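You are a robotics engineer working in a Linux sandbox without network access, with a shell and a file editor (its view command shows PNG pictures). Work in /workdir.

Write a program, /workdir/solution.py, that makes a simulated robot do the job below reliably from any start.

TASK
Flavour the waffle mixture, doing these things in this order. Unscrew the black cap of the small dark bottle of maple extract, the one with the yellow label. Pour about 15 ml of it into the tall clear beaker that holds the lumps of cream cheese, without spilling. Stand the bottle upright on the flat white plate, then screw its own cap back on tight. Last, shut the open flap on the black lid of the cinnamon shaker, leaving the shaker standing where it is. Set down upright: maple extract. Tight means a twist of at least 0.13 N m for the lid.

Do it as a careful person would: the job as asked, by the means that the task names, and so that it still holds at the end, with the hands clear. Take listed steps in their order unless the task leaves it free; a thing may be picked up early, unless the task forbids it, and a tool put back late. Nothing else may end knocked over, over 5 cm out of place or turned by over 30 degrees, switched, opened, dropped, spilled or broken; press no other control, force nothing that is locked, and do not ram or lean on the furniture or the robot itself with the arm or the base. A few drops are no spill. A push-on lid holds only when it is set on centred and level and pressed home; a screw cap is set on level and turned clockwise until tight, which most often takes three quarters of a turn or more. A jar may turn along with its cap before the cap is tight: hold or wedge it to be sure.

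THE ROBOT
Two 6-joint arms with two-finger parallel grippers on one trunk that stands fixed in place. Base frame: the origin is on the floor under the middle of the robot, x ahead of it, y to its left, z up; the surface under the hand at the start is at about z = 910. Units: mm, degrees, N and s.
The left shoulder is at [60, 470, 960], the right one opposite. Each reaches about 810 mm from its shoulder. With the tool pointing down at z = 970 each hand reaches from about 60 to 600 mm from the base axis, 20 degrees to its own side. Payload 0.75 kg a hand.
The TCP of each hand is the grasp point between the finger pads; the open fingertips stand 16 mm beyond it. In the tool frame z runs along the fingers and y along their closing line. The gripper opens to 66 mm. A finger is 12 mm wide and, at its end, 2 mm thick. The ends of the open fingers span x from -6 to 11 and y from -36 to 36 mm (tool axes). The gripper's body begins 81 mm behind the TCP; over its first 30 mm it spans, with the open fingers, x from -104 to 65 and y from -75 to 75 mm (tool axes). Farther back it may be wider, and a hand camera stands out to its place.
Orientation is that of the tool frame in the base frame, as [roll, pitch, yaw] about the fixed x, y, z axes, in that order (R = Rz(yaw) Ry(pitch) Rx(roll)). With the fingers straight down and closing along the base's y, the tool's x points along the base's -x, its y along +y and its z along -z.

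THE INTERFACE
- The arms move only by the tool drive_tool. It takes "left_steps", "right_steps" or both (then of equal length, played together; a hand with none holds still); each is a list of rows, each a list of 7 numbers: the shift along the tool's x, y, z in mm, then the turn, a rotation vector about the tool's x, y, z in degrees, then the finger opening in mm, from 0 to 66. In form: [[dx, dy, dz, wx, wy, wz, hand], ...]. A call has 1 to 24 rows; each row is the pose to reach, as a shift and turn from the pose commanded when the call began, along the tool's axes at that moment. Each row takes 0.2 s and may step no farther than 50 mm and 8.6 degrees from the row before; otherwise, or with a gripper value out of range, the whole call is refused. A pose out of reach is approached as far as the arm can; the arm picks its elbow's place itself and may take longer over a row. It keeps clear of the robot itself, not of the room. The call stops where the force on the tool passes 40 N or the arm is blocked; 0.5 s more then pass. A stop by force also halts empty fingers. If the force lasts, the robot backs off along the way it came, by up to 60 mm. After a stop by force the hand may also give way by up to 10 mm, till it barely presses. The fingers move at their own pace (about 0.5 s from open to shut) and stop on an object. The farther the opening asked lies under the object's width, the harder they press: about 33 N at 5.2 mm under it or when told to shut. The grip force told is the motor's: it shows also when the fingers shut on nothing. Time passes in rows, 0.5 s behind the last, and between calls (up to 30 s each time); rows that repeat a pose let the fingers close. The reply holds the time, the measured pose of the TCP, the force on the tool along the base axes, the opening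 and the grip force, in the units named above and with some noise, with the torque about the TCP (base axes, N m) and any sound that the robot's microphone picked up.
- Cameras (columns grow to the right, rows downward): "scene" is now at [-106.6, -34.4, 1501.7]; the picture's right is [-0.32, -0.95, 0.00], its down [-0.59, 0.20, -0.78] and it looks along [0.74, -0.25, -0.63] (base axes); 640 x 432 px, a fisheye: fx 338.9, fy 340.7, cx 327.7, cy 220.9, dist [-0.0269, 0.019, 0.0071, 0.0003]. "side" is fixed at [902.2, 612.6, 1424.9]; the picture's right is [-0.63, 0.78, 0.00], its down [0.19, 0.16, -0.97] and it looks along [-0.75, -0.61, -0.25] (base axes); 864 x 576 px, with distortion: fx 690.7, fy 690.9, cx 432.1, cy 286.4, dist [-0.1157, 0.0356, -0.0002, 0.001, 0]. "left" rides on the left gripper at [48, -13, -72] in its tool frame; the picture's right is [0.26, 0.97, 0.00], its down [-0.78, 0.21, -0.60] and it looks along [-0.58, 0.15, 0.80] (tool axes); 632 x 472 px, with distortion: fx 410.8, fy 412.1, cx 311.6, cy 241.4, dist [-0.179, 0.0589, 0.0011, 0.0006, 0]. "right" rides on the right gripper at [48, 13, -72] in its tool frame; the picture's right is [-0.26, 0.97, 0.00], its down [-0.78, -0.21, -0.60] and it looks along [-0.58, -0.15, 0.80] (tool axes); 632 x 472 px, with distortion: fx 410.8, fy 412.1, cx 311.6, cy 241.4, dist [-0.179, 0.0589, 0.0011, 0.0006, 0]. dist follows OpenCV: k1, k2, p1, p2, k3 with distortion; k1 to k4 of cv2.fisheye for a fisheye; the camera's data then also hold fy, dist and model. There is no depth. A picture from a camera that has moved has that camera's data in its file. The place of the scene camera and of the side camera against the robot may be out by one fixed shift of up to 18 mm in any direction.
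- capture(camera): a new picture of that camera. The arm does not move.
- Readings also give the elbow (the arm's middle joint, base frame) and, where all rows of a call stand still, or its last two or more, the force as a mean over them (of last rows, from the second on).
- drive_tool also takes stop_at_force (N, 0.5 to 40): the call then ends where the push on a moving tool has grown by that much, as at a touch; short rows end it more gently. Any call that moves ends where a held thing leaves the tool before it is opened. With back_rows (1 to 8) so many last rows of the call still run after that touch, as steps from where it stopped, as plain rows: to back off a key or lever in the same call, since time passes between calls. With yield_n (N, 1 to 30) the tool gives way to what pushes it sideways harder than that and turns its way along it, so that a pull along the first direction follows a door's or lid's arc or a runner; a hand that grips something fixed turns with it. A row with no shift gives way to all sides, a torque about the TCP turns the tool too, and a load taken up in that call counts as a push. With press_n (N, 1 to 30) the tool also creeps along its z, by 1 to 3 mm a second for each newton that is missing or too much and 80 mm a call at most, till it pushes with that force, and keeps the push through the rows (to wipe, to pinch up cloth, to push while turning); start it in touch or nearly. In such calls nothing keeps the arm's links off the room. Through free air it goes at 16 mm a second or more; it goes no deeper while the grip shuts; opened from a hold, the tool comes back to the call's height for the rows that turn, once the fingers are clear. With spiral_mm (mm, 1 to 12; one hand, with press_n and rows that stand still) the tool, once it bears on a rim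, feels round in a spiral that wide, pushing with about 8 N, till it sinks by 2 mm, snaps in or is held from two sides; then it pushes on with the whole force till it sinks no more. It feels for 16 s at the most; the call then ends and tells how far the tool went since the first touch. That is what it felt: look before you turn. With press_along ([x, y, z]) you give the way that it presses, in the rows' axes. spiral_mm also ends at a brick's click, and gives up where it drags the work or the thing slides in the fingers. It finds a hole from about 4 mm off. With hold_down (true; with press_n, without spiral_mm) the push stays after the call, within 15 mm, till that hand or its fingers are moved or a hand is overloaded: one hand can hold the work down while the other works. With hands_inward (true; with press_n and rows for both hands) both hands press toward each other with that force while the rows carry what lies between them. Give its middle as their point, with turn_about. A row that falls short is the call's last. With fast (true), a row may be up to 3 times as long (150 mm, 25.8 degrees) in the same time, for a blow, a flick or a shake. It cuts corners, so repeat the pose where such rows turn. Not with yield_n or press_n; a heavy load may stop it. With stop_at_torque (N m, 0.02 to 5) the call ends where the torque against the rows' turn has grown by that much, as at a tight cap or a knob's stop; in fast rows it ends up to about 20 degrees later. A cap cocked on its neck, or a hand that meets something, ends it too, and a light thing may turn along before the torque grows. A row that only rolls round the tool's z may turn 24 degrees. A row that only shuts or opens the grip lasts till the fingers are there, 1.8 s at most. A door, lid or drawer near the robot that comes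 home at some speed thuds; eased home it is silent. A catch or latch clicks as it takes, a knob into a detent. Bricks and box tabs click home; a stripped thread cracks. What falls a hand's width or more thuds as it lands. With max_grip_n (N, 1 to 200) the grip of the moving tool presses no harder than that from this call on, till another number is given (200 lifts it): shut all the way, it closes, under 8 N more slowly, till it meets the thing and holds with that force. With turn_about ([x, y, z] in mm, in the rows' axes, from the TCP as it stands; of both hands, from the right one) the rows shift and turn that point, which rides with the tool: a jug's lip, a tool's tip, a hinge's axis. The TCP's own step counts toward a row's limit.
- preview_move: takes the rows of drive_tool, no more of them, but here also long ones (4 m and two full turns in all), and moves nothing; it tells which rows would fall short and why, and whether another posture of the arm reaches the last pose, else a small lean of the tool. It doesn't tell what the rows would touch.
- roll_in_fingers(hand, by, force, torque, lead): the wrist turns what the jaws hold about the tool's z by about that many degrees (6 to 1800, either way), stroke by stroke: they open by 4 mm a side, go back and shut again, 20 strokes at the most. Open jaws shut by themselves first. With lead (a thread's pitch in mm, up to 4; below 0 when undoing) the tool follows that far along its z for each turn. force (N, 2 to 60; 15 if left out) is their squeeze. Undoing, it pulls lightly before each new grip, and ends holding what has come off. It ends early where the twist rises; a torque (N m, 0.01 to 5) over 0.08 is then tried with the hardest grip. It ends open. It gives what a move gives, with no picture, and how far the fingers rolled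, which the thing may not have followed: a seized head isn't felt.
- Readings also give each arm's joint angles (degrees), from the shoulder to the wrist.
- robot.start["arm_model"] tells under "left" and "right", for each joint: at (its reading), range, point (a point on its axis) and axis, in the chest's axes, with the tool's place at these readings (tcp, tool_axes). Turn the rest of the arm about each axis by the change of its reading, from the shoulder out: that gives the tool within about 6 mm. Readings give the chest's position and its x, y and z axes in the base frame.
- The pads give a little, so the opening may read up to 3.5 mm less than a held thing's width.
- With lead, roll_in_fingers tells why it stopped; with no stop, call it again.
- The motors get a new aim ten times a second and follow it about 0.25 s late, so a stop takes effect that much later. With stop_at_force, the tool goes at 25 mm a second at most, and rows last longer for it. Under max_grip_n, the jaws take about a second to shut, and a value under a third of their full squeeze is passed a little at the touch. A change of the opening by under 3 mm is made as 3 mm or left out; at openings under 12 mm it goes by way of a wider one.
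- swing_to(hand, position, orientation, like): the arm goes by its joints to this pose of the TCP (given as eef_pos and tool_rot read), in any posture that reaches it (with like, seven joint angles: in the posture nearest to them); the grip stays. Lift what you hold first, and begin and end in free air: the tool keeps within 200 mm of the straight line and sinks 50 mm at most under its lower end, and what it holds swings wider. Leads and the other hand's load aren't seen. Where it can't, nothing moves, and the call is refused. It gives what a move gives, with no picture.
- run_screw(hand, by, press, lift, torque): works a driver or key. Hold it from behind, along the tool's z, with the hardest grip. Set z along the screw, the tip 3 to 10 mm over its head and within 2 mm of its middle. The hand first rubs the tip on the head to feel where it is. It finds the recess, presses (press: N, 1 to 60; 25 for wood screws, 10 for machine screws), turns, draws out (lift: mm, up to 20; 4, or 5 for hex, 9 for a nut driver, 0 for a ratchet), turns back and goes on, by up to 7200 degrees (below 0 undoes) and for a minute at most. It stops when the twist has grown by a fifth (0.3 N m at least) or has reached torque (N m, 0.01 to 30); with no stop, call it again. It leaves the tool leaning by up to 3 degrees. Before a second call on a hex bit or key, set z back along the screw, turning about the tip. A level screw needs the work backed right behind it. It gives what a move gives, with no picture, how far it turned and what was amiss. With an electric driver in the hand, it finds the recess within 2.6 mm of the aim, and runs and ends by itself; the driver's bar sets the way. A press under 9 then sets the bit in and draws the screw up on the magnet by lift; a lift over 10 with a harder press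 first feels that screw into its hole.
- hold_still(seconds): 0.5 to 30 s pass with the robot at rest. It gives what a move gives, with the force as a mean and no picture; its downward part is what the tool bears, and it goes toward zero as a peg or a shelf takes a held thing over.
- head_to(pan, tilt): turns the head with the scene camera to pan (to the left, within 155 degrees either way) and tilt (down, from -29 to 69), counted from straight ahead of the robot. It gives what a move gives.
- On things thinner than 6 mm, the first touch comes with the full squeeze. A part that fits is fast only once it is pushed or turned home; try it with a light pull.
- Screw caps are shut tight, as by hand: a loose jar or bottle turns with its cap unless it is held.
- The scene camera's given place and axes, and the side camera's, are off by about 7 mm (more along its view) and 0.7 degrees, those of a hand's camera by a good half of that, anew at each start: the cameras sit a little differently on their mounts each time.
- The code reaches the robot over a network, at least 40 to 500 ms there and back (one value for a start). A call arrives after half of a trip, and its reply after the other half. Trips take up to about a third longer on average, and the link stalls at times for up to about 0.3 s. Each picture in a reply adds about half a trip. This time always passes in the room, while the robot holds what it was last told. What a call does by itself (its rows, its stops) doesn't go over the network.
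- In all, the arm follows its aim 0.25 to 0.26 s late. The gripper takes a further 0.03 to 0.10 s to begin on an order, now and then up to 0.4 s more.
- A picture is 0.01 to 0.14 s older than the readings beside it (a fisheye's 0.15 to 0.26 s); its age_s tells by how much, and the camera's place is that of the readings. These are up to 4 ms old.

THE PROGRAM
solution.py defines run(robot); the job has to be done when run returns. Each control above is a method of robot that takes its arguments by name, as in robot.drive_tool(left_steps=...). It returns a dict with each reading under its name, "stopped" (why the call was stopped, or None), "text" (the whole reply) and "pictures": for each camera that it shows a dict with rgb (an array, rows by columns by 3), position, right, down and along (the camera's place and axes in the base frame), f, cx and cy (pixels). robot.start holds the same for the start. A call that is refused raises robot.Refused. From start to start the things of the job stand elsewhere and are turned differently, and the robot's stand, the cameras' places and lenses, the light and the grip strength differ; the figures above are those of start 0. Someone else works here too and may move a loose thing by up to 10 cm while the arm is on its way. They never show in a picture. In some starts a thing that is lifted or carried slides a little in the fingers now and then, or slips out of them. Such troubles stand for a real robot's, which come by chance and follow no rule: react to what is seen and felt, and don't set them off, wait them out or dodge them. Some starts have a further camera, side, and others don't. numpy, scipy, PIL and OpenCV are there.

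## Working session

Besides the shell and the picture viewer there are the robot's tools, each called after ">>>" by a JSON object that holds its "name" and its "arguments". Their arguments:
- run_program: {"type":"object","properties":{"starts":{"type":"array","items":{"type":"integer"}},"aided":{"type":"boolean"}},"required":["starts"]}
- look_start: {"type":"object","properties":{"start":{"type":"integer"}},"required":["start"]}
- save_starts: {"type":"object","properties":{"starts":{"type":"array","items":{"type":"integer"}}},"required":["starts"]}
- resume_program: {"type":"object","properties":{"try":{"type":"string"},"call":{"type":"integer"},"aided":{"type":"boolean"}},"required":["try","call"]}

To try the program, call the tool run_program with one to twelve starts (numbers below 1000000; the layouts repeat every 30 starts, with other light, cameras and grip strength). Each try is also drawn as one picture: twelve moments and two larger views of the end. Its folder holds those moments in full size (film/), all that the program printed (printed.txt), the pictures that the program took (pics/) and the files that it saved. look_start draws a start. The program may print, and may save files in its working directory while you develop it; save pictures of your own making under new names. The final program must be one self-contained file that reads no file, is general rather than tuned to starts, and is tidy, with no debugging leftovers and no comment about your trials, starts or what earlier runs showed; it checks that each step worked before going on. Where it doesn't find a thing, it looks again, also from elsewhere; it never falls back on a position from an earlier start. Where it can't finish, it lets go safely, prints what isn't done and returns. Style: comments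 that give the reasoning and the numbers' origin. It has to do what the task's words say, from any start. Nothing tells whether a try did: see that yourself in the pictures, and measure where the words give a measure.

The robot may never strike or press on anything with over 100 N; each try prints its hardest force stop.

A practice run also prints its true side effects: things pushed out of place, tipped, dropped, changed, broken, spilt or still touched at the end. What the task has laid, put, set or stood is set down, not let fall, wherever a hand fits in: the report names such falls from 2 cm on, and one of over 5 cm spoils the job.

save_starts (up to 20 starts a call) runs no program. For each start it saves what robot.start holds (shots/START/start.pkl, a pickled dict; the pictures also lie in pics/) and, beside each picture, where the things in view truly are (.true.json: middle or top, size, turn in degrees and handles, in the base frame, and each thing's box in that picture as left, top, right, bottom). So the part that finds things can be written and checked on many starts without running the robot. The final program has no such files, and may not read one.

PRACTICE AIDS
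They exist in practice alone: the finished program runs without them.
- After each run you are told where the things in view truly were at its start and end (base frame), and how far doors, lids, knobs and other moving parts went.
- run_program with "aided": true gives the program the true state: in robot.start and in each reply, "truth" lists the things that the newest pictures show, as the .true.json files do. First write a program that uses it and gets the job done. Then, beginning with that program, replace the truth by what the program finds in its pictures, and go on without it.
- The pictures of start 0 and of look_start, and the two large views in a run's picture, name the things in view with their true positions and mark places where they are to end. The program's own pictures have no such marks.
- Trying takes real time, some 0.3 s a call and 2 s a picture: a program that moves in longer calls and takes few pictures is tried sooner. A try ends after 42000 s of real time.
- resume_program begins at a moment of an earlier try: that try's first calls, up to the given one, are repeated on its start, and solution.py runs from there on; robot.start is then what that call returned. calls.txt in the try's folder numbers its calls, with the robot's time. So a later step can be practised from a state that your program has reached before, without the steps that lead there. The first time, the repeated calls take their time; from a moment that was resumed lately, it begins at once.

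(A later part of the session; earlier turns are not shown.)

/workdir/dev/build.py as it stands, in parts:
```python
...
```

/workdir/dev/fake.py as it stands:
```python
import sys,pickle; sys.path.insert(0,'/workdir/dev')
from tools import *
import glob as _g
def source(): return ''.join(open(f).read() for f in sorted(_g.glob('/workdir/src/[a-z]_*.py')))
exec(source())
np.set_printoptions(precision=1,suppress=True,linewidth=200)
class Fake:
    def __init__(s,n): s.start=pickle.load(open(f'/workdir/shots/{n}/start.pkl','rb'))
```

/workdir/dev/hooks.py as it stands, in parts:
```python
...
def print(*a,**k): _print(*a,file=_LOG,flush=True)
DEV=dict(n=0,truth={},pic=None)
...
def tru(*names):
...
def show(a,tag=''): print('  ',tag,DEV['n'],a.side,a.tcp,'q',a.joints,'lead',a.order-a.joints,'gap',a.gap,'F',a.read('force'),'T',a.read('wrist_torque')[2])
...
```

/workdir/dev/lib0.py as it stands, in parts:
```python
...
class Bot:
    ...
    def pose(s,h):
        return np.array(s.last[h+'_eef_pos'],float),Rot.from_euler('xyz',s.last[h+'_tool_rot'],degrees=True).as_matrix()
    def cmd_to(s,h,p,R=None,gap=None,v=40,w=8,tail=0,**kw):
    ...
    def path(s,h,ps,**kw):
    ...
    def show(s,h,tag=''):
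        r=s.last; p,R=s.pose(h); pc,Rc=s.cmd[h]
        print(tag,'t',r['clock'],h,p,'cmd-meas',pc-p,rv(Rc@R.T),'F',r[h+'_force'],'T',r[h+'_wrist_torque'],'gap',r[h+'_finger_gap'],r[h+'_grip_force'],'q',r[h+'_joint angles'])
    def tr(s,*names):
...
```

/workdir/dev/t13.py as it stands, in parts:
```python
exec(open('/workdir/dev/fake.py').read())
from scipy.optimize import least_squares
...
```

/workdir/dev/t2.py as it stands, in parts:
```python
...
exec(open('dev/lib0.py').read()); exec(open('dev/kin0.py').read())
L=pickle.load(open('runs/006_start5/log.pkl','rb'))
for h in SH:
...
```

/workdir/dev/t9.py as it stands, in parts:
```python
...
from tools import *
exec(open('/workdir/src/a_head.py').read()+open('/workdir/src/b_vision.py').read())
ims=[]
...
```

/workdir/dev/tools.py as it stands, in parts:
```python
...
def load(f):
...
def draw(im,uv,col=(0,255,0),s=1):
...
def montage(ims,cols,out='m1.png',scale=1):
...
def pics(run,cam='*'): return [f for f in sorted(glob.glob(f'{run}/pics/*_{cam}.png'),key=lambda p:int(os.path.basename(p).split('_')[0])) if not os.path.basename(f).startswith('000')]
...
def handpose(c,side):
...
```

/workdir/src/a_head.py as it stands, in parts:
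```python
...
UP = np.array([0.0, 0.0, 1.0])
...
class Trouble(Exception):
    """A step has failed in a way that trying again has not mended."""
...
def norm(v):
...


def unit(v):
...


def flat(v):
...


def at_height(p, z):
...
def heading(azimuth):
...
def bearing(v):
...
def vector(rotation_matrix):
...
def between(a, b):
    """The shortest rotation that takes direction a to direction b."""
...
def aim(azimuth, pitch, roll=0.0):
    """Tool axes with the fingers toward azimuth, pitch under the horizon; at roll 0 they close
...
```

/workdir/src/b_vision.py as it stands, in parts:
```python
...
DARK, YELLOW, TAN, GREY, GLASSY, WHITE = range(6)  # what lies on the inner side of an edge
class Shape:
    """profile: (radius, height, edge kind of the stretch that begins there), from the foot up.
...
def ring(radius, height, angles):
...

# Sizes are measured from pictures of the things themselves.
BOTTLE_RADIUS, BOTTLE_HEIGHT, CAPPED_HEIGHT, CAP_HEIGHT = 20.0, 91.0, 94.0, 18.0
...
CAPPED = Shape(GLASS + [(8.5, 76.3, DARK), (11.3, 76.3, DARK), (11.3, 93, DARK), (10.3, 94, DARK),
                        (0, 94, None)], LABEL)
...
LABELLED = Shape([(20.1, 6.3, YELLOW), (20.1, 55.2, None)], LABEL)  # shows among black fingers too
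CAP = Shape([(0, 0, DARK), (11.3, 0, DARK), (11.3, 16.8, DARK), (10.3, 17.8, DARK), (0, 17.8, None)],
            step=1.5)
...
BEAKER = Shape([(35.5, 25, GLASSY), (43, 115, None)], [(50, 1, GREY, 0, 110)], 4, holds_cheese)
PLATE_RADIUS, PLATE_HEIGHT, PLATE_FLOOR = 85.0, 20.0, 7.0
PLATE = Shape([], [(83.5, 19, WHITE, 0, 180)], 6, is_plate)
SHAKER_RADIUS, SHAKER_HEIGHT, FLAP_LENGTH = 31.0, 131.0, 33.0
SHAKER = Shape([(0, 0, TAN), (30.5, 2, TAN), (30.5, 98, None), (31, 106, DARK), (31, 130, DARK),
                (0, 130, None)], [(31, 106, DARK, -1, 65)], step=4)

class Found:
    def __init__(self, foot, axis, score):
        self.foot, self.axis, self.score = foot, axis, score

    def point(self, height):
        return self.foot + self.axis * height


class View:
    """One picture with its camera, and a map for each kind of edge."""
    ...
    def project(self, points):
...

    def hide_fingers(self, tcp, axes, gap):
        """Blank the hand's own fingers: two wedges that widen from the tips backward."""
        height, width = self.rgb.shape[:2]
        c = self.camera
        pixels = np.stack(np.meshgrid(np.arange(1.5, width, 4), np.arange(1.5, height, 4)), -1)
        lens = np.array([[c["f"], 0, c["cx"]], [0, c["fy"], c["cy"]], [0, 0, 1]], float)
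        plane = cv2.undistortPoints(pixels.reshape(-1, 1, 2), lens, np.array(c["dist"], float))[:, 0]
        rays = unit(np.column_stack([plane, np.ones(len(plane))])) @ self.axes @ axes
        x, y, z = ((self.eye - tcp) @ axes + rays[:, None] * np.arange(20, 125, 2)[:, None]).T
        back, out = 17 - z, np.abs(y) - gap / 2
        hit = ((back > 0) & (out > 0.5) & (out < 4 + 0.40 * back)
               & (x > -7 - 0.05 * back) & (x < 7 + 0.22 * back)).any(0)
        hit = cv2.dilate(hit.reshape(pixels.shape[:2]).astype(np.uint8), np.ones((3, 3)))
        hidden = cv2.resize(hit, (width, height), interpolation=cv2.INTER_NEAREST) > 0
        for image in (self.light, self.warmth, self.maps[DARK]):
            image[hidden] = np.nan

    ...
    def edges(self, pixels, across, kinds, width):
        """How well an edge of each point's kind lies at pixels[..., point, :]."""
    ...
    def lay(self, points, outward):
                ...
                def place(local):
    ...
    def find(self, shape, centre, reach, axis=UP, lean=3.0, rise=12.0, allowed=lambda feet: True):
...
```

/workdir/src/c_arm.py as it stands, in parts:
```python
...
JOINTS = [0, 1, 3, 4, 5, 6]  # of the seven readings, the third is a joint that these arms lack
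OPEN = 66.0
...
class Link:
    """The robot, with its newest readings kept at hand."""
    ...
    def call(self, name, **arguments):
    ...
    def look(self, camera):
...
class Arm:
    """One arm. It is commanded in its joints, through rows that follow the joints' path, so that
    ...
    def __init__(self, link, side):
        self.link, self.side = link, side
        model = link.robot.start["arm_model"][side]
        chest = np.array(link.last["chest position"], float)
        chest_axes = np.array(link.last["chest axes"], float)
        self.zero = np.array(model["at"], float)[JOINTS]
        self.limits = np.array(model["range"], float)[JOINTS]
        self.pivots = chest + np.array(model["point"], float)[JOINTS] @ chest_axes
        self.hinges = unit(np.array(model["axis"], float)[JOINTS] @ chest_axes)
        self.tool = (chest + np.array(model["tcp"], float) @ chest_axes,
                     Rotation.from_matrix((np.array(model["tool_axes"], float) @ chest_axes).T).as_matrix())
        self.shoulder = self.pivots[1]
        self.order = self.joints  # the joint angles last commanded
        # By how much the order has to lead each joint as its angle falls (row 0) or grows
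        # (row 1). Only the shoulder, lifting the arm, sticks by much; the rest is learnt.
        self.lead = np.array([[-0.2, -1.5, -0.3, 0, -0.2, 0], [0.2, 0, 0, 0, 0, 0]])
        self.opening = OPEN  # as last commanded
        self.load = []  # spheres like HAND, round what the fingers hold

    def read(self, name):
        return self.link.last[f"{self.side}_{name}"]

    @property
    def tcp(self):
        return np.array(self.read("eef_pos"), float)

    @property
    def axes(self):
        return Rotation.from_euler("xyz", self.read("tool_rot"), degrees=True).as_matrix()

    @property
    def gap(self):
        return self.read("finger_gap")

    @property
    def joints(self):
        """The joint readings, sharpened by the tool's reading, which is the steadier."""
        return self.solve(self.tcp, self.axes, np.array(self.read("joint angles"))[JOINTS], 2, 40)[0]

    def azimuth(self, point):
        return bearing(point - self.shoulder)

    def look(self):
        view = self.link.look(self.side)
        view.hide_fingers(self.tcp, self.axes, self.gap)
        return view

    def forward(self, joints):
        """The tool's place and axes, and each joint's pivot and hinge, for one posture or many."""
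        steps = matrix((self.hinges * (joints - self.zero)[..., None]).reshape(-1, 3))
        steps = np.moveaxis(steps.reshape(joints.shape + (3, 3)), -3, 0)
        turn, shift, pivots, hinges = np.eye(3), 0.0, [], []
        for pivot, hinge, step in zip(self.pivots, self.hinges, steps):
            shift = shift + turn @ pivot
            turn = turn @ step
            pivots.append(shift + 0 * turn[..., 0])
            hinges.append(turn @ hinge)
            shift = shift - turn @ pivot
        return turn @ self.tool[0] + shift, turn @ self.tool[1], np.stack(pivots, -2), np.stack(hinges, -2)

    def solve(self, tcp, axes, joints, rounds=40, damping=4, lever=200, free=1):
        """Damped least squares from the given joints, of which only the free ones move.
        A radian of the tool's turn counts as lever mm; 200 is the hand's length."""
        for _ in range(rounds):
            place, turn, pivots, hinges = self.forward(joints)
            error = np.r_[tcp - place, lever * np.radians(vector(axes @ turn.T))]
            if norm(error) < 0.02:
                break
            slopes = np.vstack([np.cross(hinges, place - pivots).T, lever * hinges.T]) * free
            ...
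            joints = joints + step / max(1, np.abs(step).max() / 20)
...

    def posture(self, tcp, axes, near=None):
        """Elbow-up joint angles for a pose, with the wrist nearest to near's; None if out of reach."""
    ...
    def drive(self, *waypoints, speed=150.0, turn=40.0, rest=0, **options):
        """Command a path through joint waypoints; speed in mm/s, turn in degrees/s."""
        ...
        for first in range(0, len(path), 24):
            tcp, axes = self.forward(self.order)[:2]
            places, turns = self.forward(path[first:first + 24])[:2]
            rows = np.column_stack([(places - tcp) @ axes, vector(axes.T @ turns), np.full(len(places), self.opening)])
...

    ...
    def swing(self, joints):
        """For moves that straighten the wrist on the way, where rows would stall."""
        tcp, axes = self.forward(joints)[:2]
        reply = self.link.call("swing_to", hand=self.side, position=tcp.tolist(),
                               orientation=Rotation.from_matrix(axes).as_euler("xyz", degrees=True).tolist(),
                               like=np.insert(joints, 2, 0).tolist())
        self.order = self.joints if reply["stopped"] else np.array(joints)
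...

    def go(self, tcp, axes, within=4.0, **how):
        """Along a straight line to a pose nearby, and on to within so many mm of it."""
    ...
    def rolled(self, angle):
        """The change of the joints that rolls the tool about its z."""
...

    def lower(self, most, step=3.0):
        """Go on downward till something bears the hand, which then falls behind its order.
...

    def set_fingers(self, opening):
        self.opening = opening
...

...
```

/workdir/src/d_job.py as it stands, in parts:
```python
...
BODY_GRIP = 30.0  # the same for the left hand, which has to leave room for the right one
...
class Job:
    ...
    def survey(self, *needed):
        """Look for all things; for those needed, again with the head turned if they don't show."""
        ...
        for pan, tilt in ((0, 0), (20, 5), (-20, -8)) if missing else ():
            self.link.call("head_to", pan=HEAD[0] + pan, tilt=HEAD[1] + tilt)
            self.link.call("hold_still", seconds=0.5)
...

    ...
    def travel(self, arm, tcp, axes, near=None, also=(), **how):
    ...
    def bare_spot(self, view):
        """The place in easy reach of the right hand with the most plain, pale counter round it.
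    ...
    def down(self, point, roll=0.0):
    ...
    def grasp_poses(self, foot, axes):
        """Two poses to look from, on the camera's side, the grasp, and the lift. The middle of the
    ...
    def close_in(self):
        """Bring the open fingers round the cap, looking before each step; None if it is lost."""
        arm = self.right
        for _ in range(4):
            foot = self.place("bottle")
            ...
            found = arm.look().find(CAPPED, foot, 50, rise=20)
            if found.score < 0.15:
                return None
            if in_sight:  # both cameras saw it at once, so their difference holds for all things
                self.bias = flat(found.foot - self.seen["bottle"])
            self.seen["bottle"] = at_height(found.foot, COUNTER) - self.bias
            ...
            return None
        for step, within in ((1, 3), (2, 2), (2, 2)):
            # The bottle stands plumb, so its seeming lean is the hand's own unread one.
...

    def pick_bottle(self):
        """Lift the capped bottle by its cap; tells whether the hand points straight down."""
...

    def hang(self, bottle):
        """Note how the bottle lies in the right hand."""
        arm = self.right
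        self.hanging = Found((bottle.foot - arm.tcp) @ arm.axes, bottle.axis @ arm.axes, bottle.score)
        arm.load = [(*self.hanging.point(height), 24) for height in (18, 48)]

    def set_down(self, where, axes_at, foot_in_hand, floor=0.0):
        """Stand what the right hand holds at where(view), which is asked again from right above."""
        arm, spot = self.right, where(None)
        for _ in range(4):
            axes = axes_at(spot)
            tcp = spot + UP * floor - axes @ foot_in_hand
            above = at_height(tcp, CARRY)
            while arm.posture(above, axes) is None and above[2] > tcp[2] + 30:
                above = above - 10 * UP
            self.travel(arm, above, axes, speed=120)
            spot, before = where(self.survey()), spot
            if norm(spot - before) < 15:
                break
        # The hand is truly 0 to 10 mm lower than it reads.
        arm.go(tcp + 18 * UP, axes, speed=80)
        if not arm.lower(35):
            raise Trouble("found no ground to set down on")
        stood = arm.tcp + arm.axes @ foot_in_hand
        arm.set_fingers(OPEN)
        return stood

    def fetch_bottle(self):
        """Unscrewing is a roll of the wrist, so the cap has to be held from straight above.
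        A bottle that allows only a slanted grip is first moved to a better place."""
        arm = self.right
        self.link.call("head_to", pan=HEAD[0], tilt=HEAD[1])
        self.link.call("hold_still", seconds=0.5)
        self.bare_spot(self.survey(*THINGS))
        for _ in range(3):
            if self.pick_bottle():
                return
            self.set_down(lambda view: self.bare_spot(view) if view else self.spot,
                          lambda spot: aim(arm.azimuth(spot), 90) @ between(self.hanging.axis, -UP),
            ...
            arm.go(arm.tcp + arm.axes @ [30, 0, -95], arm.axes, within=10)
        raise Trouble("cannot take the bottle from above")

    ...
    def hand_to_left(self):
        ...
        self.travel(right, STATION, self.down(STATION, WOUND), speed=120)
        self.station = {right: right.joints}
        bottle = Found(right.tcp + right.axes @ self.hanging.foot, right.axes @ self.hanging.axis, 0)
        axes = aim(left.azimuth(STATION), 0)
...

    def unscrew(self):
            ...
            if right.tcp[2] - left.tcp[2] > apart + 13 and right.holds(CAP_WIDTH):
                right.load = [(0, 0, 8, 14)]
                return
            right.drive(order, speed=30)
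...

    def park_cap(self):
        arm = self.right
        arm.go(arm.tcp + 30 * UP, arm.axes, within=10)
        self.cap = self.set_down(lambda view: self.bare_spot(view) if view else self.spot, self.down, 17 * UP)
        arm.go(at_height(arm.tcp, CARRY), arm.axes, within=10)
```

```bash
cd /workdir; python3 - <<'E'
s=open('src/b_vision.py').read()
s=s.replace('''

class Found:''','''# A finger's outline, as seen from its hand's camera: the far edge, the tip and the outer near
# edge. Each is two ends in tool axes, with y counted outward from the pad, and its outer side.
FINGER = [((-1.5, 0.2, 14), (-14.9, 3.8, -24), (-1, 0, 0)), ((1, 0, 16), (7, 0, 16), (0, 0, 1)),
          ((9.5, 3.1, 14), (16.2, 17.2, -19), (0, 1, 0))]


class Found:''')
a=s.index("    def hide_fingers"); 
s=s[:a]+'''    def finger_offset(self, tcp, axes, gap):
        """How far, in tool axes, the hand's own fingers seem to be from their place; and a score."""
        points, across = [], []
        for side, line in itertools.product((-1, 1), FINGER):
            start, end, outward = np.array(line) * [1, side, 1] @ axes.T
            points.append(tcp + side * gap / 2 * axes[:, 1] + np.linspace(start, end, 16))
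            normal = unit(np.cross(end - start, self.eye - points[-1]))
            across.append(normal * np.sign(normal @ outward)[:, None])
        points = np.concatenate(points)
        across = self.lay(points, np.concatenate(across))[1]
        offset = np.zeros(3)
        for step, count, cap in ((1.5, 10, 1), (0.4, 5, 1), (0.12, 5, 9)):
            grid = offset + step * np.array(list(itertools.product(range(-count, count + 1), repeat=3)))
            strength = np.nan_to_num(self.edges(self.project(points + (grid @ axes.T)[:, None]), across[None],
                                                np.full(len(points), DARK), 3 * step + 1))
            best = np.argmax(np.clip(strength, -0.5, cap).mean(1))
            offset = grid[best]
        return offset, float((strength[best] > 0.3).mean())

'''+s[a:]
s=s.replace('''        hit = ((back > 0) & (out > 0.5) & (out < 4 + 0.40 * back)
               & (x > -7 - 0.05 * back) & (x < 7 + 0.22 * back)).any(0)''','''        hit = ((back > 0) & (out > 0.1 * back - 1) & (out < 3 + 0.43 * back)
               & (x > -1 - 0.35 * back) & (x < 9 + 0.21 * back)).any(0)''')
open('src/b_vision.py','w').write(s)
s=open('src/c_arm.py').read()
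s=s.replace('''        view = self.link.look(self.side)
''','''        """The camera is up to 10 mm off its given place. The open fingers, which it has in view,
        tell by how much, as soon as they stand out against something pale."""
        view = self.link.look(self.side)
        if self.gap > OPEN - 2 and self.camera_trust < 0.9:
            offset, score = view.finger_offset(self.tcp, self.axes, self.gap)
            if score > self.camera_trust:
                self.camera_offset, self.camera_trust = offset, score
        view.eye = view.eye - self.axes @ self.camera_offset
''').replace('''        self.load = []  # spheres like''','''        self.camera_offset, self.camera_trust = np.zeros(3), 0.5
        self.load = []  # spheres like''')
open('src/c_arm.py','w').write(s)
E
cat > dev/t15.py <<'E'
exec(open('/workdir/dev/fake.py').read())
import time
for s in (5,8,11,16,7,18):
  for side in ('right','left'):
    r=Fake(s); a=Arm(Link(r),side); v=View(r.start['pictures'][side]); t=time.time(); print(s,side,v.finger_offset(a.tcp,a.axes,a.gap),'%.2f'%(time.time()-t))
def ctx(run):
    C,F=pickle.load(open(run+'/log.pkl','rb'))
    return C,F
def hand_view(run,f,side,off=None):
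    C,F=ctx(run); c=load(f); v=View(c)
    def pose(r): return np.array(r[side+'_eef_pos']),Rotation.from_euler('xyz',r[side+'_tool_rot'],degrees=True).as_matrix(),r[side+'_finger_gap']
    p0,R0=handpose(c,side)
    p,R,g=min((pose(r) for _,_,r in C),key=lambda x:norm(x[0]-p0)+100*norm(x[1]-R0))
    return v,p,R,g
for run,side in (('runs/021_start8','left'),('runs/021_start5','left'),('runs/021_start8','right'),('runs/021_start5','right')):
    for f in pics(run,side):
        v,p,R,g=hand_view(run,f,side); print(f,v.finger_offset(p,R,g))
run='runs/022_start8'; ims=[]
RIM=Shape([], [(83.5, 19, WHITE, 0, 180)], 6)
for f in pics(run,'right')[-20:-11]:
    v,p,R,g=hand_view(run,f,'right'); d,sc=v.finger_offset(p,R,g); v.eye=v.eye-R@d; v.hide_fingers(p,R,g)
    b=v.find(CAPPED,[355,-180,917],15,lean=5); pl=v.find(RIM,b.foot-7*b.axis,60,b.axis,lean=.5,rise=1)
    print(d,'%.2f'%sc,b.point(91),b.axis[:2]*57.3,'%.2f'%b.score,'plate',b.foot-pl.foot,'%.2f'%pl.score)
    im=np.asarray(v.camera['rgb']).copy(); im[np.isnan(v.light)]//=2; im[np.isnan(v.light),2]+=90
    draw(im,v.project(pl.foot+ring(83.5,19,range(0,360,3))@between(UP,pl.axis).T),(255,0,0),1.001); ims.append(im)
montage(ims[1:7],3,'m1.png',.7)
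E
python3 dev/t15.py
```

```text
5 right (array([ 4.4, -0.7, -7.2]), 0.9166666666666666) 1.04
5 left (array([-5.6,  0.7,  3. ]), 0.5) 0.36
8 right (array([-7.9, -5. , -0.5]), 0.9791666666666666) 0.22
8 left (array([-1.1, -0.8, -2.3]), 0.5) 0.20
11 right (array([ 7.5,  3.4, -4.8]), 0.4791666666666667) 0.20
11 left (array([-1. ,  2.9,  3.3]), 0.4375) 0.20
16 right (array([-6.7, -3.5,  3.3]), 0.9895833333333334) 0.20
16 left (array([-1. , -3.3,  6.8]), 0.6458333333333334) 0.28
7 right (array([-1. , -1.1, -7. ]), 0.9895833333333334) 0.31
7 left (array([ 0.2, -3.6, -3.6]), 0.4791666666666667) 0.68
18 right (array([ 6.3, -1.6, -7. ]), 0.9479166666666666) 0.36
18 left (array([-1.1,  0.3, -0.1]), 0.5) 1.02
runs/021_start8/pics/062_left.png (array([-1.2, -1.4, -3.1]), 0.6666666666666666)
runs/021_start8/pics/065_left.png (array([-1.2, -1.1, -3.1]), 0.71875)
runs/021_start8/pics/068_left.png (array([-4.7, -3. ,  4.6]), 0.5)
runs/021_start5/pics/030_left.png (array([-4.8,  1. ,  2.8]), 0.7083333333333334)
runs/021_start5/pics/035_left.png (array([-2.9, -1.9, -5.6]), 0.3541666666666667)
runs/021_start5/pics/038_left.png (array([-4.7,  0.5,  3.8]), 0.5729166666666666)
runs/021_start8/pics/009_right.png (array([-7.4, -3.7, -2.3]), 0.8229166666666666)
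runs/021_start8/pics/011_right.png (array([-7.4, -4.8, -1.6]), 0.8854166666666666)
runs/021_start8/pics/014_right.png (array([-7.3, -4.5, -1.6]), 0.7291666666666666)
runs/021_start8/pics/016_right.png (array([-7.4, -4.5, -1.8]), 0.8125)
runs/021_start8/pics/041_right.png (array([-8.8, -4.5, -1.7]), 0.9479166666666666)
runs/021_start8/pics/044_right.png (array([-9.6, -4.7, -1.8]), 0.90625)
runs/021_start8/pics/046_right.png (array([-8.5, -5. , -1. ]), 0.9583333333333334)
runs/021_start8/pics/048_right.png (array([-8.1, -5.5, -0.9]), 0.9583333333333334)
runs/021_start8/pics/051_right.png (array([-4.4, 16.4, -9.2]), 0.34375)
runs/021_start5/pics/008_right.png (array([ 4.8,  0.4, -7.7]), 0.9375)
runs/021_start5/pics/011_right.png (array([ 3. , -0.7, -7.3]), 0.90625)
runs/021_start5/pics/014_right.png (array([ 4.2, -0.4, -7.6]), 0.90625)
runs/021_start5/pics/017_right.png (array([ 3.9, -0.3, -6.9]), 0.9375)
runs/021_start5/pics/021_right.png (array([ 4.3, -0.7, -7.6]), 0.9375)
[-7.5 -4.2 -1.7] 0.71 [ 358.6 -188.4 1008.2] [ 2.5 -4.5] 0.40 plate [ 25.8 -24.1   1.9] 0.62
[-7.4 -4.2 -0.9] 0.71 [ 358.7 -188.2 1008.5] [ 2.6 -4.4] 0.40 plate [ 25.7 -24.5   2.1] 0.62
[-8.7 -5.4 -0.7] 0.93 [ 357.6 -187.2 1008.6] [ 3.2 -4.6] 0.56 plate [ 25.3 -23.    2.9] 0.83
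[-9.5 -4.5 -0.7] 0.73 [ 358.6 -186.5 1008.4] [ 3.3 -5.3] 0.60 plate [ 25.9 -22.8   2.7] 0.80
[-9.  -5.1 -1.2] 0.72 [ 357.2 -187.2 1008.1] [ 3.1 -4.6] 0.56 plate [ 25.4 -22.9   2.8] 0.82
[-8.6 -4.6 -1.6] 0.79 [ 357.3 -188.9 1007.8] [ 2.6 -4.4] 0.39 plate [ 25.5 -24.3   2.3] 0.62
[-9.  -3.6 -1.4] 0.83 [ 359.6 -188.5 1008.2] [ 2.2 -5. ] 0.36 plate [ 25.9 -23.6   2.1] 0.61
[-9.2 -3.6 -0.9] 0.61 [ 358.8 -186.9 1008.2] [ 3.  -5.4] 0.55 plate [ 25.3 -23.7   1.4] 0.71
[-8.6 -3.  -1.1] 0.80 [ 359.6 -188.3 1008.7] [ 2.2 -5.1] 0.36 plate [ 25.9 -23.7   2. ] 0.63
```

View /workdir/m1.png

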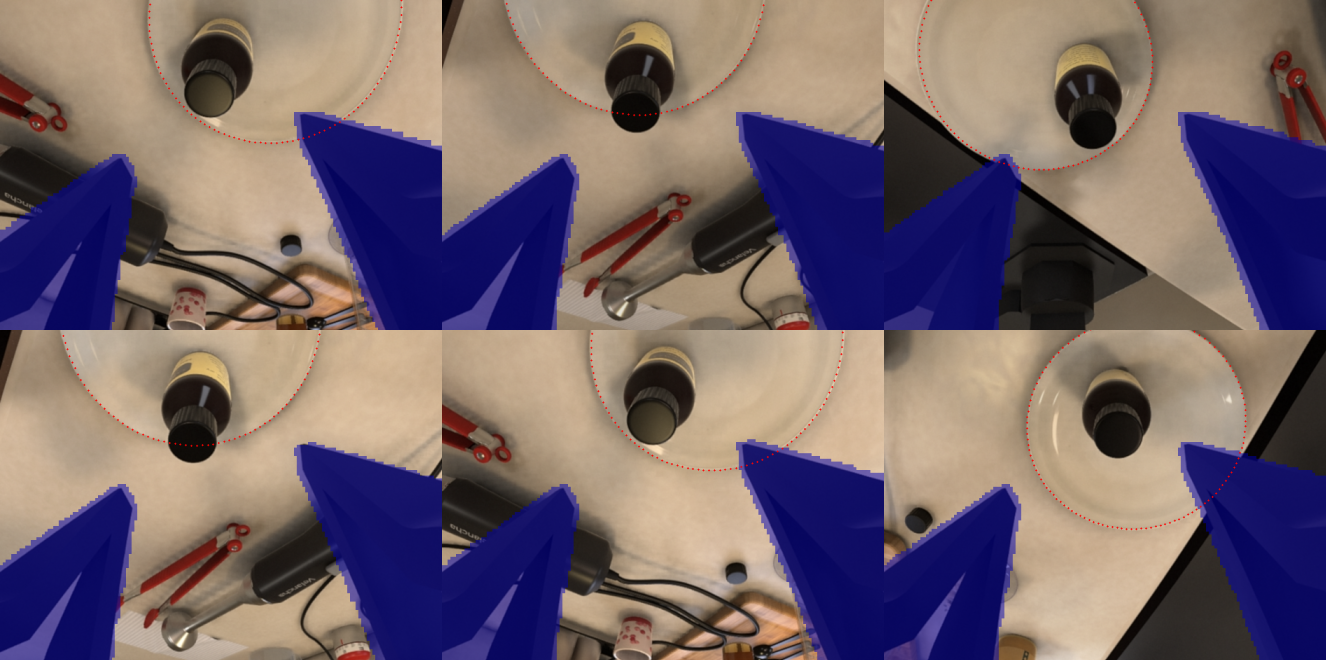

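```bash
cd /workdir; cat >> dev/fake.py <<'E'
def shots(run,side):
    """(call number, View, tcp, axes, gap) of each hand picture that a find used"""
    run=_g.glob(f'/workdir/runs/{run}*')[0]; C,F=pickle.load(open(run+'/log.pkl','rb'))
    for f in pics(run,side):
        c=load(f); p0,R0=handpose(c,side)
        def pose(r): return np.array(r[side+'_eef_pos']),Rotation.from_euler('xyz',r[side+'_tool_rot'],degrees=True).as_matrix(),r[side+'_finger_gap']
        ns=sorted({x[0][0] for x in F if x[0][1]==side})
        cand=[(n,pose([r for m,_,r in C if m<n][-1])) for n in ns if any(m<n for m,_,_ in C)]
        n,(p,R,g)=min(cand,key=lambda x:norm(x[1][0]-p0)+100*norm(x[1][1]-R0))
        if norm(p-p0)<5: yield n,View(c),p,R,g,f
E
cat > dev/t16.py <<'E'
exec(open('/workdir/dev/fake.py').read())
np.set_printoptions(precision=2)
C,F=pickle.load(open('runs/022_start8/log.pkl','rb'))
ns=[x[0][0] for x in F if x[0][1]=='right']
for n,f in zip(ns,pics('runs/022_start8','right')[-len(ns):]):
    r=[r for m,_,r in C if m<n][-1]; c=load(f); p=np.array(r['right_eef_pos']); R=Rotation.from_euler('xyz',r['right_tool_rot'],degrees=True).as_matrix()
    A=np.array([c['right'],c['down'],c['along']])@R
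    if n==ns[0]: A0=A
    print(n,(c['position']-p)@R,vector(A@A0.T),p,r['right_finger_gap'],c.get('age_s'))
E
python3 dev/t16.py; ls runs/022_start8/pics | head -3; cat runs/022_start8/pics/$(ls runs/022_start8/pics | grep right.json | tail -1)
```

```text
57 [ 49.33  12.67 -72.28] [-0.  0.  0.] [ 365.4 -182.6 1060. ] 66.0 0.041
59 [ 49.23  12.79 -71.43] [-0.01  0.09  0.06] [ 365.7 -182.2 1062.4] 66.0 0.046
61 [ 48.27  11.93 -71.4 ] [-0.06  0.24 -0.28] [ 365.6 -182.2 1063.5] 66.0 0.023
63 [ 47.31  12.88 -71.35] [-0.09  0.29 -0.27] [ 366.  -182.3 1063.6] 66.0 0.043
65 [ 48.44  11.69 -71.8 ] [-0.09 -0.05  0.11] [ 366.  -182.  1063.3] 66.0 0.023
67 [ 49.38  12.54 -71.62] [-0.09 -0.09  0.22] [ 366.5 -182.2 1063.3] 66.0 0.029
69 [ 48.42  13.44 -71.71] [-0.06 -0.11  0.3 ] [ 366.8 -181.7 1063.3] 66.0 0.016
71 [ 47.42  13.21 -71.66] [-0.08 -0.08  0.24] [ 366.4 -181.4 1063.2] 66.0 0.036
73 [ 48.65  14.1  -71.71] [-0.05  0.08 -0.01] [ 366.8 -182.  1063. ] 66.0 0.023
75 [ 49.38  13.07 -71.52] [-0.02  0.34 -0.29] [ 366.4 -181.9 1062.8] 66.0 0.014
78 [ 49.23  12.62 -71.75] [-0.03  0.11 -0.1 ] [ 365.5 -180.8 1062.9] 66.0 0.017
81 [ 49.62  13.29 -71.45] [-0.02  0.02  0.06] [ 368.1 -183.2 1063. ] 66.0 0.027
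84 [ 49.22  12.7  -71.53] [-0.08  0.14  0.02] [ 369.5 -180.  1048.3] 66.0 0.038
87 [ 49.34  12.6  -71.58] [-0.08  0.03  0.02] [ 366.6 -181.5 1065.3] 66.0 0.025
90 [ 49.1   12.76 -71.94] [0.07 0.07 0.03] [ 365.5 -182.7 1062.8] 66.0 0.035
93 [ 49.05  12.74 -71.27] [-0.09  0.11  0.08] [ 366.5 -181.5 1065.5] 66.0 0.032
96 [ 49.13  12.64 -71.62] [-0.09  0.11  0.05] [ 365.6 -180.8 1064.6] 66.0 0.035
99 [ 49.46  12.59 -71.52] [-0.1  -0.02 -0.03] [ 367.1 -183.1 1064.3] 66.0 0.042
102 [ 49.16  12.78 -71.61] [-0.06  0.13  0.01] [ 364.4 -183.5 1064. ] 66.0 0.029
105 [ 49.37  12.86 -71.55] [-0.03  0.11 -0.  ] [ 367.7 -180.5 1064.1] 66.0 0.026
060_scene.json
060_scene.png
069_right.json
{"position": [322.0, -205.7, 1134.8], "right": [-0.4724, 0.8814, 0.006], "down": [0.7001, 0.3711, 0.6101], "along": [0.5355, 0.2924, -0.7924], "f": 410.8, "cx": 311.6, "cy": 241.4, "fy": 412.1, "dist": [-0.179, 0.0589, 0.0011, 0.0006, 0], "model": "radial", "age_s": 0.026}
```

```bash
cd /workdir; python3 - <<'E'
s=open('src/c_arm.py').read()
s=s.replace('''        self.order = self.joints  # the joint angles last commanded
''','''        self.askew = np.zeros(6)  # how far each joint truly stands beyond its reading
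        self.order = self.joints  # the joint angles last commanded
''')
s=s.replace('''        self.camera_offset, self.camera_trust = np.zeros(3), 0.5
''','''        camera = View(link.robot.start["pictures"][side])
        self.eye, self.eye_axes = (camera.eye - self.tcp) @ self.axes, camera.axes @ self.axes
        self.eye_trust = 0.5
''')
a=s.index("    @property\n    def tcp"); b=s.index("    def forward")
s=s[:a]+'''    @property
    def joints(self):
        """The joint readings, sharpened by the tool's reading, which is the steadier."""
        axes = Rotation.from_euler("xyz", self.read("tool_rot"), degrees=True).as_matrix()
        rough = np.array(self.read("joint angles"))[JOINTS]
        return self.solve(np.array(self.read("eef_pos")), axes, rough, 4, 10)[0] + self.askew

    @property
    def tcp(self):
        return self.forward(self.joints)[0]

    @property
    def axes(self):
        return self.forward(self.joints)[1]

    @property
    def gap(self):
        return self.read("finger_gap")

    def azimuth(self, point):
        return bearing(point - self.shoulder)

    def look(self):
        """The camera is up to 10 mm off its given place. The open fingers, which it has in view,
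        tell by how much, as soon as they stand out against something pale."""
        view, tcp, axes = self.link.look(self.side), self.tcp, self.axes
        view.eye, view.axes = tcp + axes @ self.eye, self.eye_axes @ axes.T
        if self.gap > OPEN - 2 and self.eye_trust < 0.93:
            offset, score = view.finger_offset(tcp, axes, self.gap)
            if score > self.eye_trust:
                self.eye, self.eye_trust = self.eye - offset, score
                view.eye = tcp + axes @ self.eye
        view.hide_fingers(tcp, axes, self.gap)
        return view

    def in_hand(self, thing):
        return Found((thing.foot - self.tcp) @ self.axes, thing.axis @ self.axes, thing.score)

    def in_room(self, thing):
        return Found(self.tcp + self.axes @ thing.foot, self.axes @ thing.axis, thing.score)

    def plumb(self, standing):
        """What stands on the counter is upright, so its seeming lean is the wrist's unread one.
        Takes that into account from now on, and gives the thing's place anew."""
        seen, hinges = self.in_hand(standing), self.forward(self.joints)[3]
        change = np.zeros(6)
        change[3:5] = np.linalg.lstsq(hinges[3:5, :2].T, vector(between(standing.axis, UP))[:2], rcond=0.3)[0]
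        self.askew, self.order = self.askew + change, self.order + change
        return self.in_room(seen)

'''+s[b:]
s=s.replace('''            tcp, axes = self.forward(self.order)[:2]
            places, turns = self.forward(path[first:first + 24])[:2]''','''            tcp, axes = self.forward(self.order - self.askew)[:2]
            places, turns = self.forward(path[first:first + 24] - self.askew)[:2]''')
s=s.replace('''        tcp, axes = self.forward(joints)[:2]
        reply = self.link.call("swing_to"''','''        tcp, axes = self.forward(joints - self.askew)[:2]
        reply = self.link.call("swing_to"''').replace("like=np.insert(joints, 2, 0)","like=np.insert(joints - self.askew, 2, 0)")
a=s.index("    def lower(self"); b=s.index("    def set_fingers")
s=s[:a]+'''    def lower(self, most, by_shoulder=False):
        """Go on downward till something bears the hand, which then falls behind its order.
        5 mm behind are about 6 N, and more than a free joint's scatter. The shoulder alone
        moves the hand on a slight arc, but without the other joints' sideways scatter."""
        tcp, axes = self.forward(self.order)[:2]
        step = self.solve(tcp - UP, axes, self.order)[0] - self.order
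        if by_shoulder:
            step = np.array([0, math.degrees(1 / norm(flat(tcp - self.shoulder))), 0, 0, 0, 0])
        height = self.tcp[2]
        for ordered in range(3, int(most) + 8, 3):
            self.drive(self.order + 3 * step)
            behind = ordered - (height - self.tcp[2])
            if behind > 5:
                self.drive(self.order - (behind - 2) * step)
                return True
        return False

'''+s[b:]
open('src/c_arm.py','w').write(s)

s=open('src/b_vision.py').read()
s=s.replace('''PLATE = Shape([], [(83.5, 19, WHITE, 0, 180)], 6, is_plate)
''','''PLATE = Shape([], [(83.5, 19, WHITE, 0, 180)], 6, is_plate)
PLATE_RIM = Shape([], PLATE.rings, 4)
''')
open('src/b_vision.py','w').write(s)

s=open('src/d_job.py').read()
s=s.replace('''            if found.score < 0.15:
                return None
            if in_sight:''','''            if found.score < 0.15:
                return None
            found = arm.plumb(found)
            if in_sight:''')
a=s.index("        for step, within in ((1, 3)"); b=s.index("    def pick_bottle")
s=s[:a]+'''        for step, within in ((1, 3), (2, 1.5), (2, 1.5)):
            tcp = self.grasp_poses(found.foot, axes)[step]
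            if norm(tcp - arm.tcp) < 2.5:
                break
            arm.go(tcp, axes, within, speed=80)
            found = arm.look().find(CAPPED, found.foot, 12)
            if found.score < 0.15:
                return None
            found = arm.plumb(found)
        return found

'''+s[b:]
a=s.index("    def hang(self"); b=s.index("    def fetch_bottle")
s=s[:a]+'''    def hang(self, bottle):
        self.hanging = self.right.in_hand(bottle)
        self.right.load = [(*self.hanging.point(height), 24) for height in (18, 48)]

    def set_down(self, spot, look_again):
        """Stand what the right hand holds on a spot, which look_again() tells anew from above it."""
        arm = self.right

        def pose(height):
            axes = self.down(spot) @ between(self.hanging.axis, -UP)
            return spot + UP * height - axes @ self.hanging.foot, axes

        for _ in range(4):
            height = next((h for h in range(90, 30, -10) if arm.posture(*pose(h)) is not None), 30)
            self.travel(arm, *pose(height), speed=120)
            spot, before = look_again(), spot
            if norm(spot - before) < 30:
                break
        else:
            raise Trouble("the place to set down on keeps changing")
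        arm.go(*pose(20), speed=80)  # the hand is truly up to 12 mm lower than it reads
        if not arm.lower(40):
            raise Trouble("found no ground to set down on")
        stood = arm.in_room(self.hanging).foot
        arm.set_fingers(arm.gap + 14)
        return stood

    def set_aside(self):
        return self.set_down(self.spot, lambda: self.bare_spot(self.survey()))

    def withdraw(self, distance=45.0):
        arm = self.right
        arm.go(arm.tcp - distance * arm.axes[:, 2], arm.axes, within=10, speed=80)
        arm.set_fingers(OPEN)

'''+s[b:]
a=s.index("            self.set_down(lambda view"); b=s.index('        raise Trouble("cannot take the bottle from above")')
s=s[:a]+'''            self.set_aside()
            self.withdraw(80)
'''+s[b:]
s=s.replace('''        arm = self.right
        self.link.call("head_to"''','''        self.link.call("head_to"''')
s=s.replace("bottle = Found(right.tcp + right.axes @ self.hanging.foot, right.axes @ self.hanging.axis, 0)","bottle = right.in_room(self.hanging)")
s=s.replace("        self.station = {right: right.joints}\n","")
s=s.replace("                right.load = [(0, 0, 8, 14)]\n","                self.hanging, right.load = Found(17 * UP, -UP, 1.0), [(0, 0, 8, 14)]\n")
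a=s.index("    def park_cap")
s=s[:a]+'''    def park_cap(self):
        self.right.go(self.right.tcp + 30 * UP, self.right.axes, within=10)
        self.cap = self.set_aside()
        self.withdraw(90)
'''
open('src/d_job.py','w').write(s)
E
cat > dev/x2.py <<'E'
def x2(job):
    left,right=job.left,job.right
    held=left.look().find(LABELLED,left.tcp+left.axes[:,0]*BODY_GRIP,10,-left.axes[:,0],lean=5); H=left.in_hand(held); print(H.foot,H.axis)
    job.survey('beaker'); K=job.place('beaker'); az=right.azimuth(K)
    job.travel(right,at_height(K-200*heading(az),1080),aim(az,48))
    v=right.look(); bk=v.find(BEAKER,K,50,lean=2,rise=20); print(tru('mixing beaker'))
    a=left.azimuth(K); P=at_height(K+66*heading(a+90),1160); a=left.azimuth(P)
    left.go(left.tcp+UP*110,left.axes,within=10,speed=100)
    pitch=next(p for p in (30,20,10) if left.posture(P,aim(a,p),np.array([0,0,0,0,30,0])) is not None)
    job.travel(left,P,aim(a,pitch),np.array([0,0,0,0,30,0])); show(left)
    left.go(P,aim(a,pitch,35),within=4); show(left)
    v=right.look(); g=left.in_room(H); b=v.find(LABELLED,g.foot,45,g.axis,lean=5,rise=30); bk=v.find(BEAKER,bk.foot,15,lean=2,rise=15)
    print('axis',b.axis*57.3,g.axis*57.3,tru())
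    P=P+flat(bk.point(190)-K)-flat(b.point(30)-g.point(30)); left.go(P,aim(a,pitch,35),within=3); show(left)
    v=right.look(); g=left.in_room(H); b=v.find(LABELLED,g.foot,45,g.axis,lean=5,rise=30); print(tru())
    right.go(bk.foot-170*heading(az)+UP*65,aim(az,52),within=5); show(right)
    v=right.look(); bk=v.find(BEAKER,bk.foot,15,lean=2,rise=15)
    for roll in range(50,116,3):
        left.drive(left.order+left.rolled(roll-35 if roll==50 else 3),turn=20,rest=5); v=right.look(); v.find(CAP,bk.foot,0.1)
        print('roll',roll,'tilt %.1f'%math.degrees(math.acos(left.in_room(H).axis[2])),DEV['t'])
        if roll in (71,92): job.link.look('scene'); print(tru())
E
python3 dev/build.py fetch_bottle,hand_to_left,unscrew,park_cap,x2 dev/x2.py
```

```text
(no output)
```

>>> {"name": "run_program", "arguments": {"starts": [8,11], "aided": true}}

```text
start 8: the program ran to its end; ended at 221 s after 148 calls; force stops 0; side effects: extract tipped; extract is still touched; picture: runs/023_start8/film.png
truly, at the start (base frame, mm): maple extract bottle middle [364.0, 30.0, 955.0], turned -102.0 degrees; mixing beaker middle [450.0, 46.0, 1005.0], turned -90.0 degrees; side plate middle [342.0, -172.0, 920.0], turned 19.0 degrees; cinnamon shaker flap middle [379.0, 180.0, 1055.0], turned to 88.0 degrees (shut 0.0, open 110.0); tongs middle [514.0, -431.0, 925.0], turned -90.0 degrees; cinnamon shaker cap middle [380.0, 180.0, 1029.0], turned -90.0 degrees; cereal bowl middle [564.0, 377.0, 962.0], turned -90.0 degrees; cinnamon shaker middle [380.0, 180.0, 972.0], turned -90.0 degrees; stick blender middle [575.0, -341.0, 940.0], turned -90.0 degrees; blender button middle [575.0, -232.0, 969.0], slid to -0.0 (shut 0.0, open 3.0); paper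 towel middle [640.0, -638.0, 911.0], its own corners [[503.0, -568.0, 911.0], [508.0, -718.0, 911.0], [777.0, -708.0, 911.0], [772.0, -558.0, 911.0]], 100% lying open
truly, at the end (base frame, mm): maple extract bottle middle [485.0, 84.0, 1175.0], turned 115.0 degrees; mixing beaker middle [450.0, 46.0, 1005.0], turned -90.0 degrees; side plate middle [342.0, -172.0, 920.0], turned 20.0 degrees; cinnamon shaker flap middle [379.0, 180.0, 1055.0], turned to 88.0 degrees (shut 0.0, open 110.0); cream cheese slice middle [436.0, 46.0, 971.0]; cream cheese lump middle [450.0, 50.0, 939.0]; sweetener bottle cap middle [518.0, -15.0, 917.0], turned -90.0 degrees; cinnamon shaker cap middle [380.0, 180.0, 1029.0], turned -90.0 degrees; cinnamon shaker middle [380.0, 180.0, 972.0], turned -90.0 degrees; amber sweetener bottle middle [649.0, 94.0, 976.0], turned -90.0 degrees; blender button middle [575.0, -232.0, 969.0], slid to -0.0 (shut 0.0, open 3.0); teaspoon measure middle [595.0, 137.0, 935.0], turned 166.0 degrees; half teaspoon measure middle [620.0, 157.0, 933.0], turned 160.0 degrees; stick blender middle [575.0, -341.0, 940.0], turned -90.0 degrees; tablespoon measure middle [631.0, 185.0, 938.0], turned 173.0 degrees; left gadget drawer middle [447.0, -293.0, 758.0], slid to 0.0 (shut 0.0, open 360.0)
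truly, parts that move: cinnamon shaker flap turns from 0 (shut) to 110 (open) degrees: 88 at the start, 88 to 88 on the way, 88 at the end; blender button slides from 0 (shut) to 3 (open) mm: -0 at the start, -0 to -0 on the way, -0 at the end; cutlery drawer slides from 0 (shut) to 360 (open) mm: 0 at the start, 0 to 0 on the way, 0 at the end; left gadget drawer slides from 0 (shut) to 360 (open) mm: 0 at the start, 0 to 0 on the way, 0 at the end; right gadget drawer slides from 0 (shut) to 360 (open) mm: 0 at the start, 0 to 0 on the way, 0 at the end

start 11: the program ran to its end; ended at 266 s after 153 calls; force stops 0; side effects: extract tipped; extract is still touched; picture: runs/023_start11/film.png
truly, at the start (base frame, mm): maple extract bottle middle [562.0, -35.0, 955.0], turned 61.0 degrees; mixing beaker middle [605.0, 125.0, 1005.0], turned 98.0 degrees; side plate middle [535.0, -244.0, 920.0], turned 134.0 degrees; cinnamon shaker flap middle [579.0, 280.0, 1055.0], turned to 88.0 degrees (shut 0.0, open 110.0); cinnamon shaker cap middle [580.0, 280.0, 1029.0], turned -90.0 degrees; cinnamon shaker middle [580.0, 280.0, 972.0], turned -90.0 degrees
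truly, at the end (base frame, mm): maple extract bottle middle [622.0, 162.0, 1178.0], turned -37.0 degrees; mixing beaker middle [605.0, 125.0, 1005.0], turned 98.0 degrees; side plate middle [535.0, -244.0, 920.0], turned 134.0 degrees; cinnamon shaker flap middle [579.0, 280.0, 1055.0], turned to 88.0 degrees (shut 0.0, open 110.0); cream cheese lump middle [606.0, 121.0, 939.0]; cream cheese slice middle [620.0, 127.0, 971.0]; cinnamon shaker cap middle [580.0, 280.0, 1029.0], turned -90.0 degrees; cinnamon shaker middle [580.0, 280.0, 972.0], turned -90.0 degrees; sweetener bottle cap middle [718.0, 85.0, 917.0], turned -90.0 degrees; amber sweetener bottle middle [849.0, 194.0, 976.0], turned -90.0 degrees; teaspoon measure middle [795.0, 237.0, 935.0], turned 166.0 degrees; blender button middle [775.0, -132.0, 969.0], slid to -0.0 (shut 0.0, open 3.0); left gadget drawer middle [647.0, -193.0, 758.0], slid to 0.0 (shut 0.0, open 360.0); half teaspoon measure middle [820.0, 257.0, 933.0], turned 160.0 degrees; stick blender middle [775.0, -241.0, 940.0], turned -90.0 degrees; tablespoon measure middle [831.0, 285.0, 938.0], turned 173.0 degrees
truly, parts that move: cinnamon shaker flap turns from 0 (shut) to 110 (open) degrees: 88 at the start, 88 to 88 on the way, 88 at the end; blender button slides from 0 (shut) to 3 (open) mm: -0 at the start, -0 to -0 on the way, -0 at the end; left gadget drawer slides from 0 (shut) to 360 (open) mm: 0 at the start, 0 to 0 on the way, 0 at the end; right gadget drawer slides from 0 (shut) to 360 (open) mm: 0 at the start, 0 to 0 on the way, 0 at the end
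```

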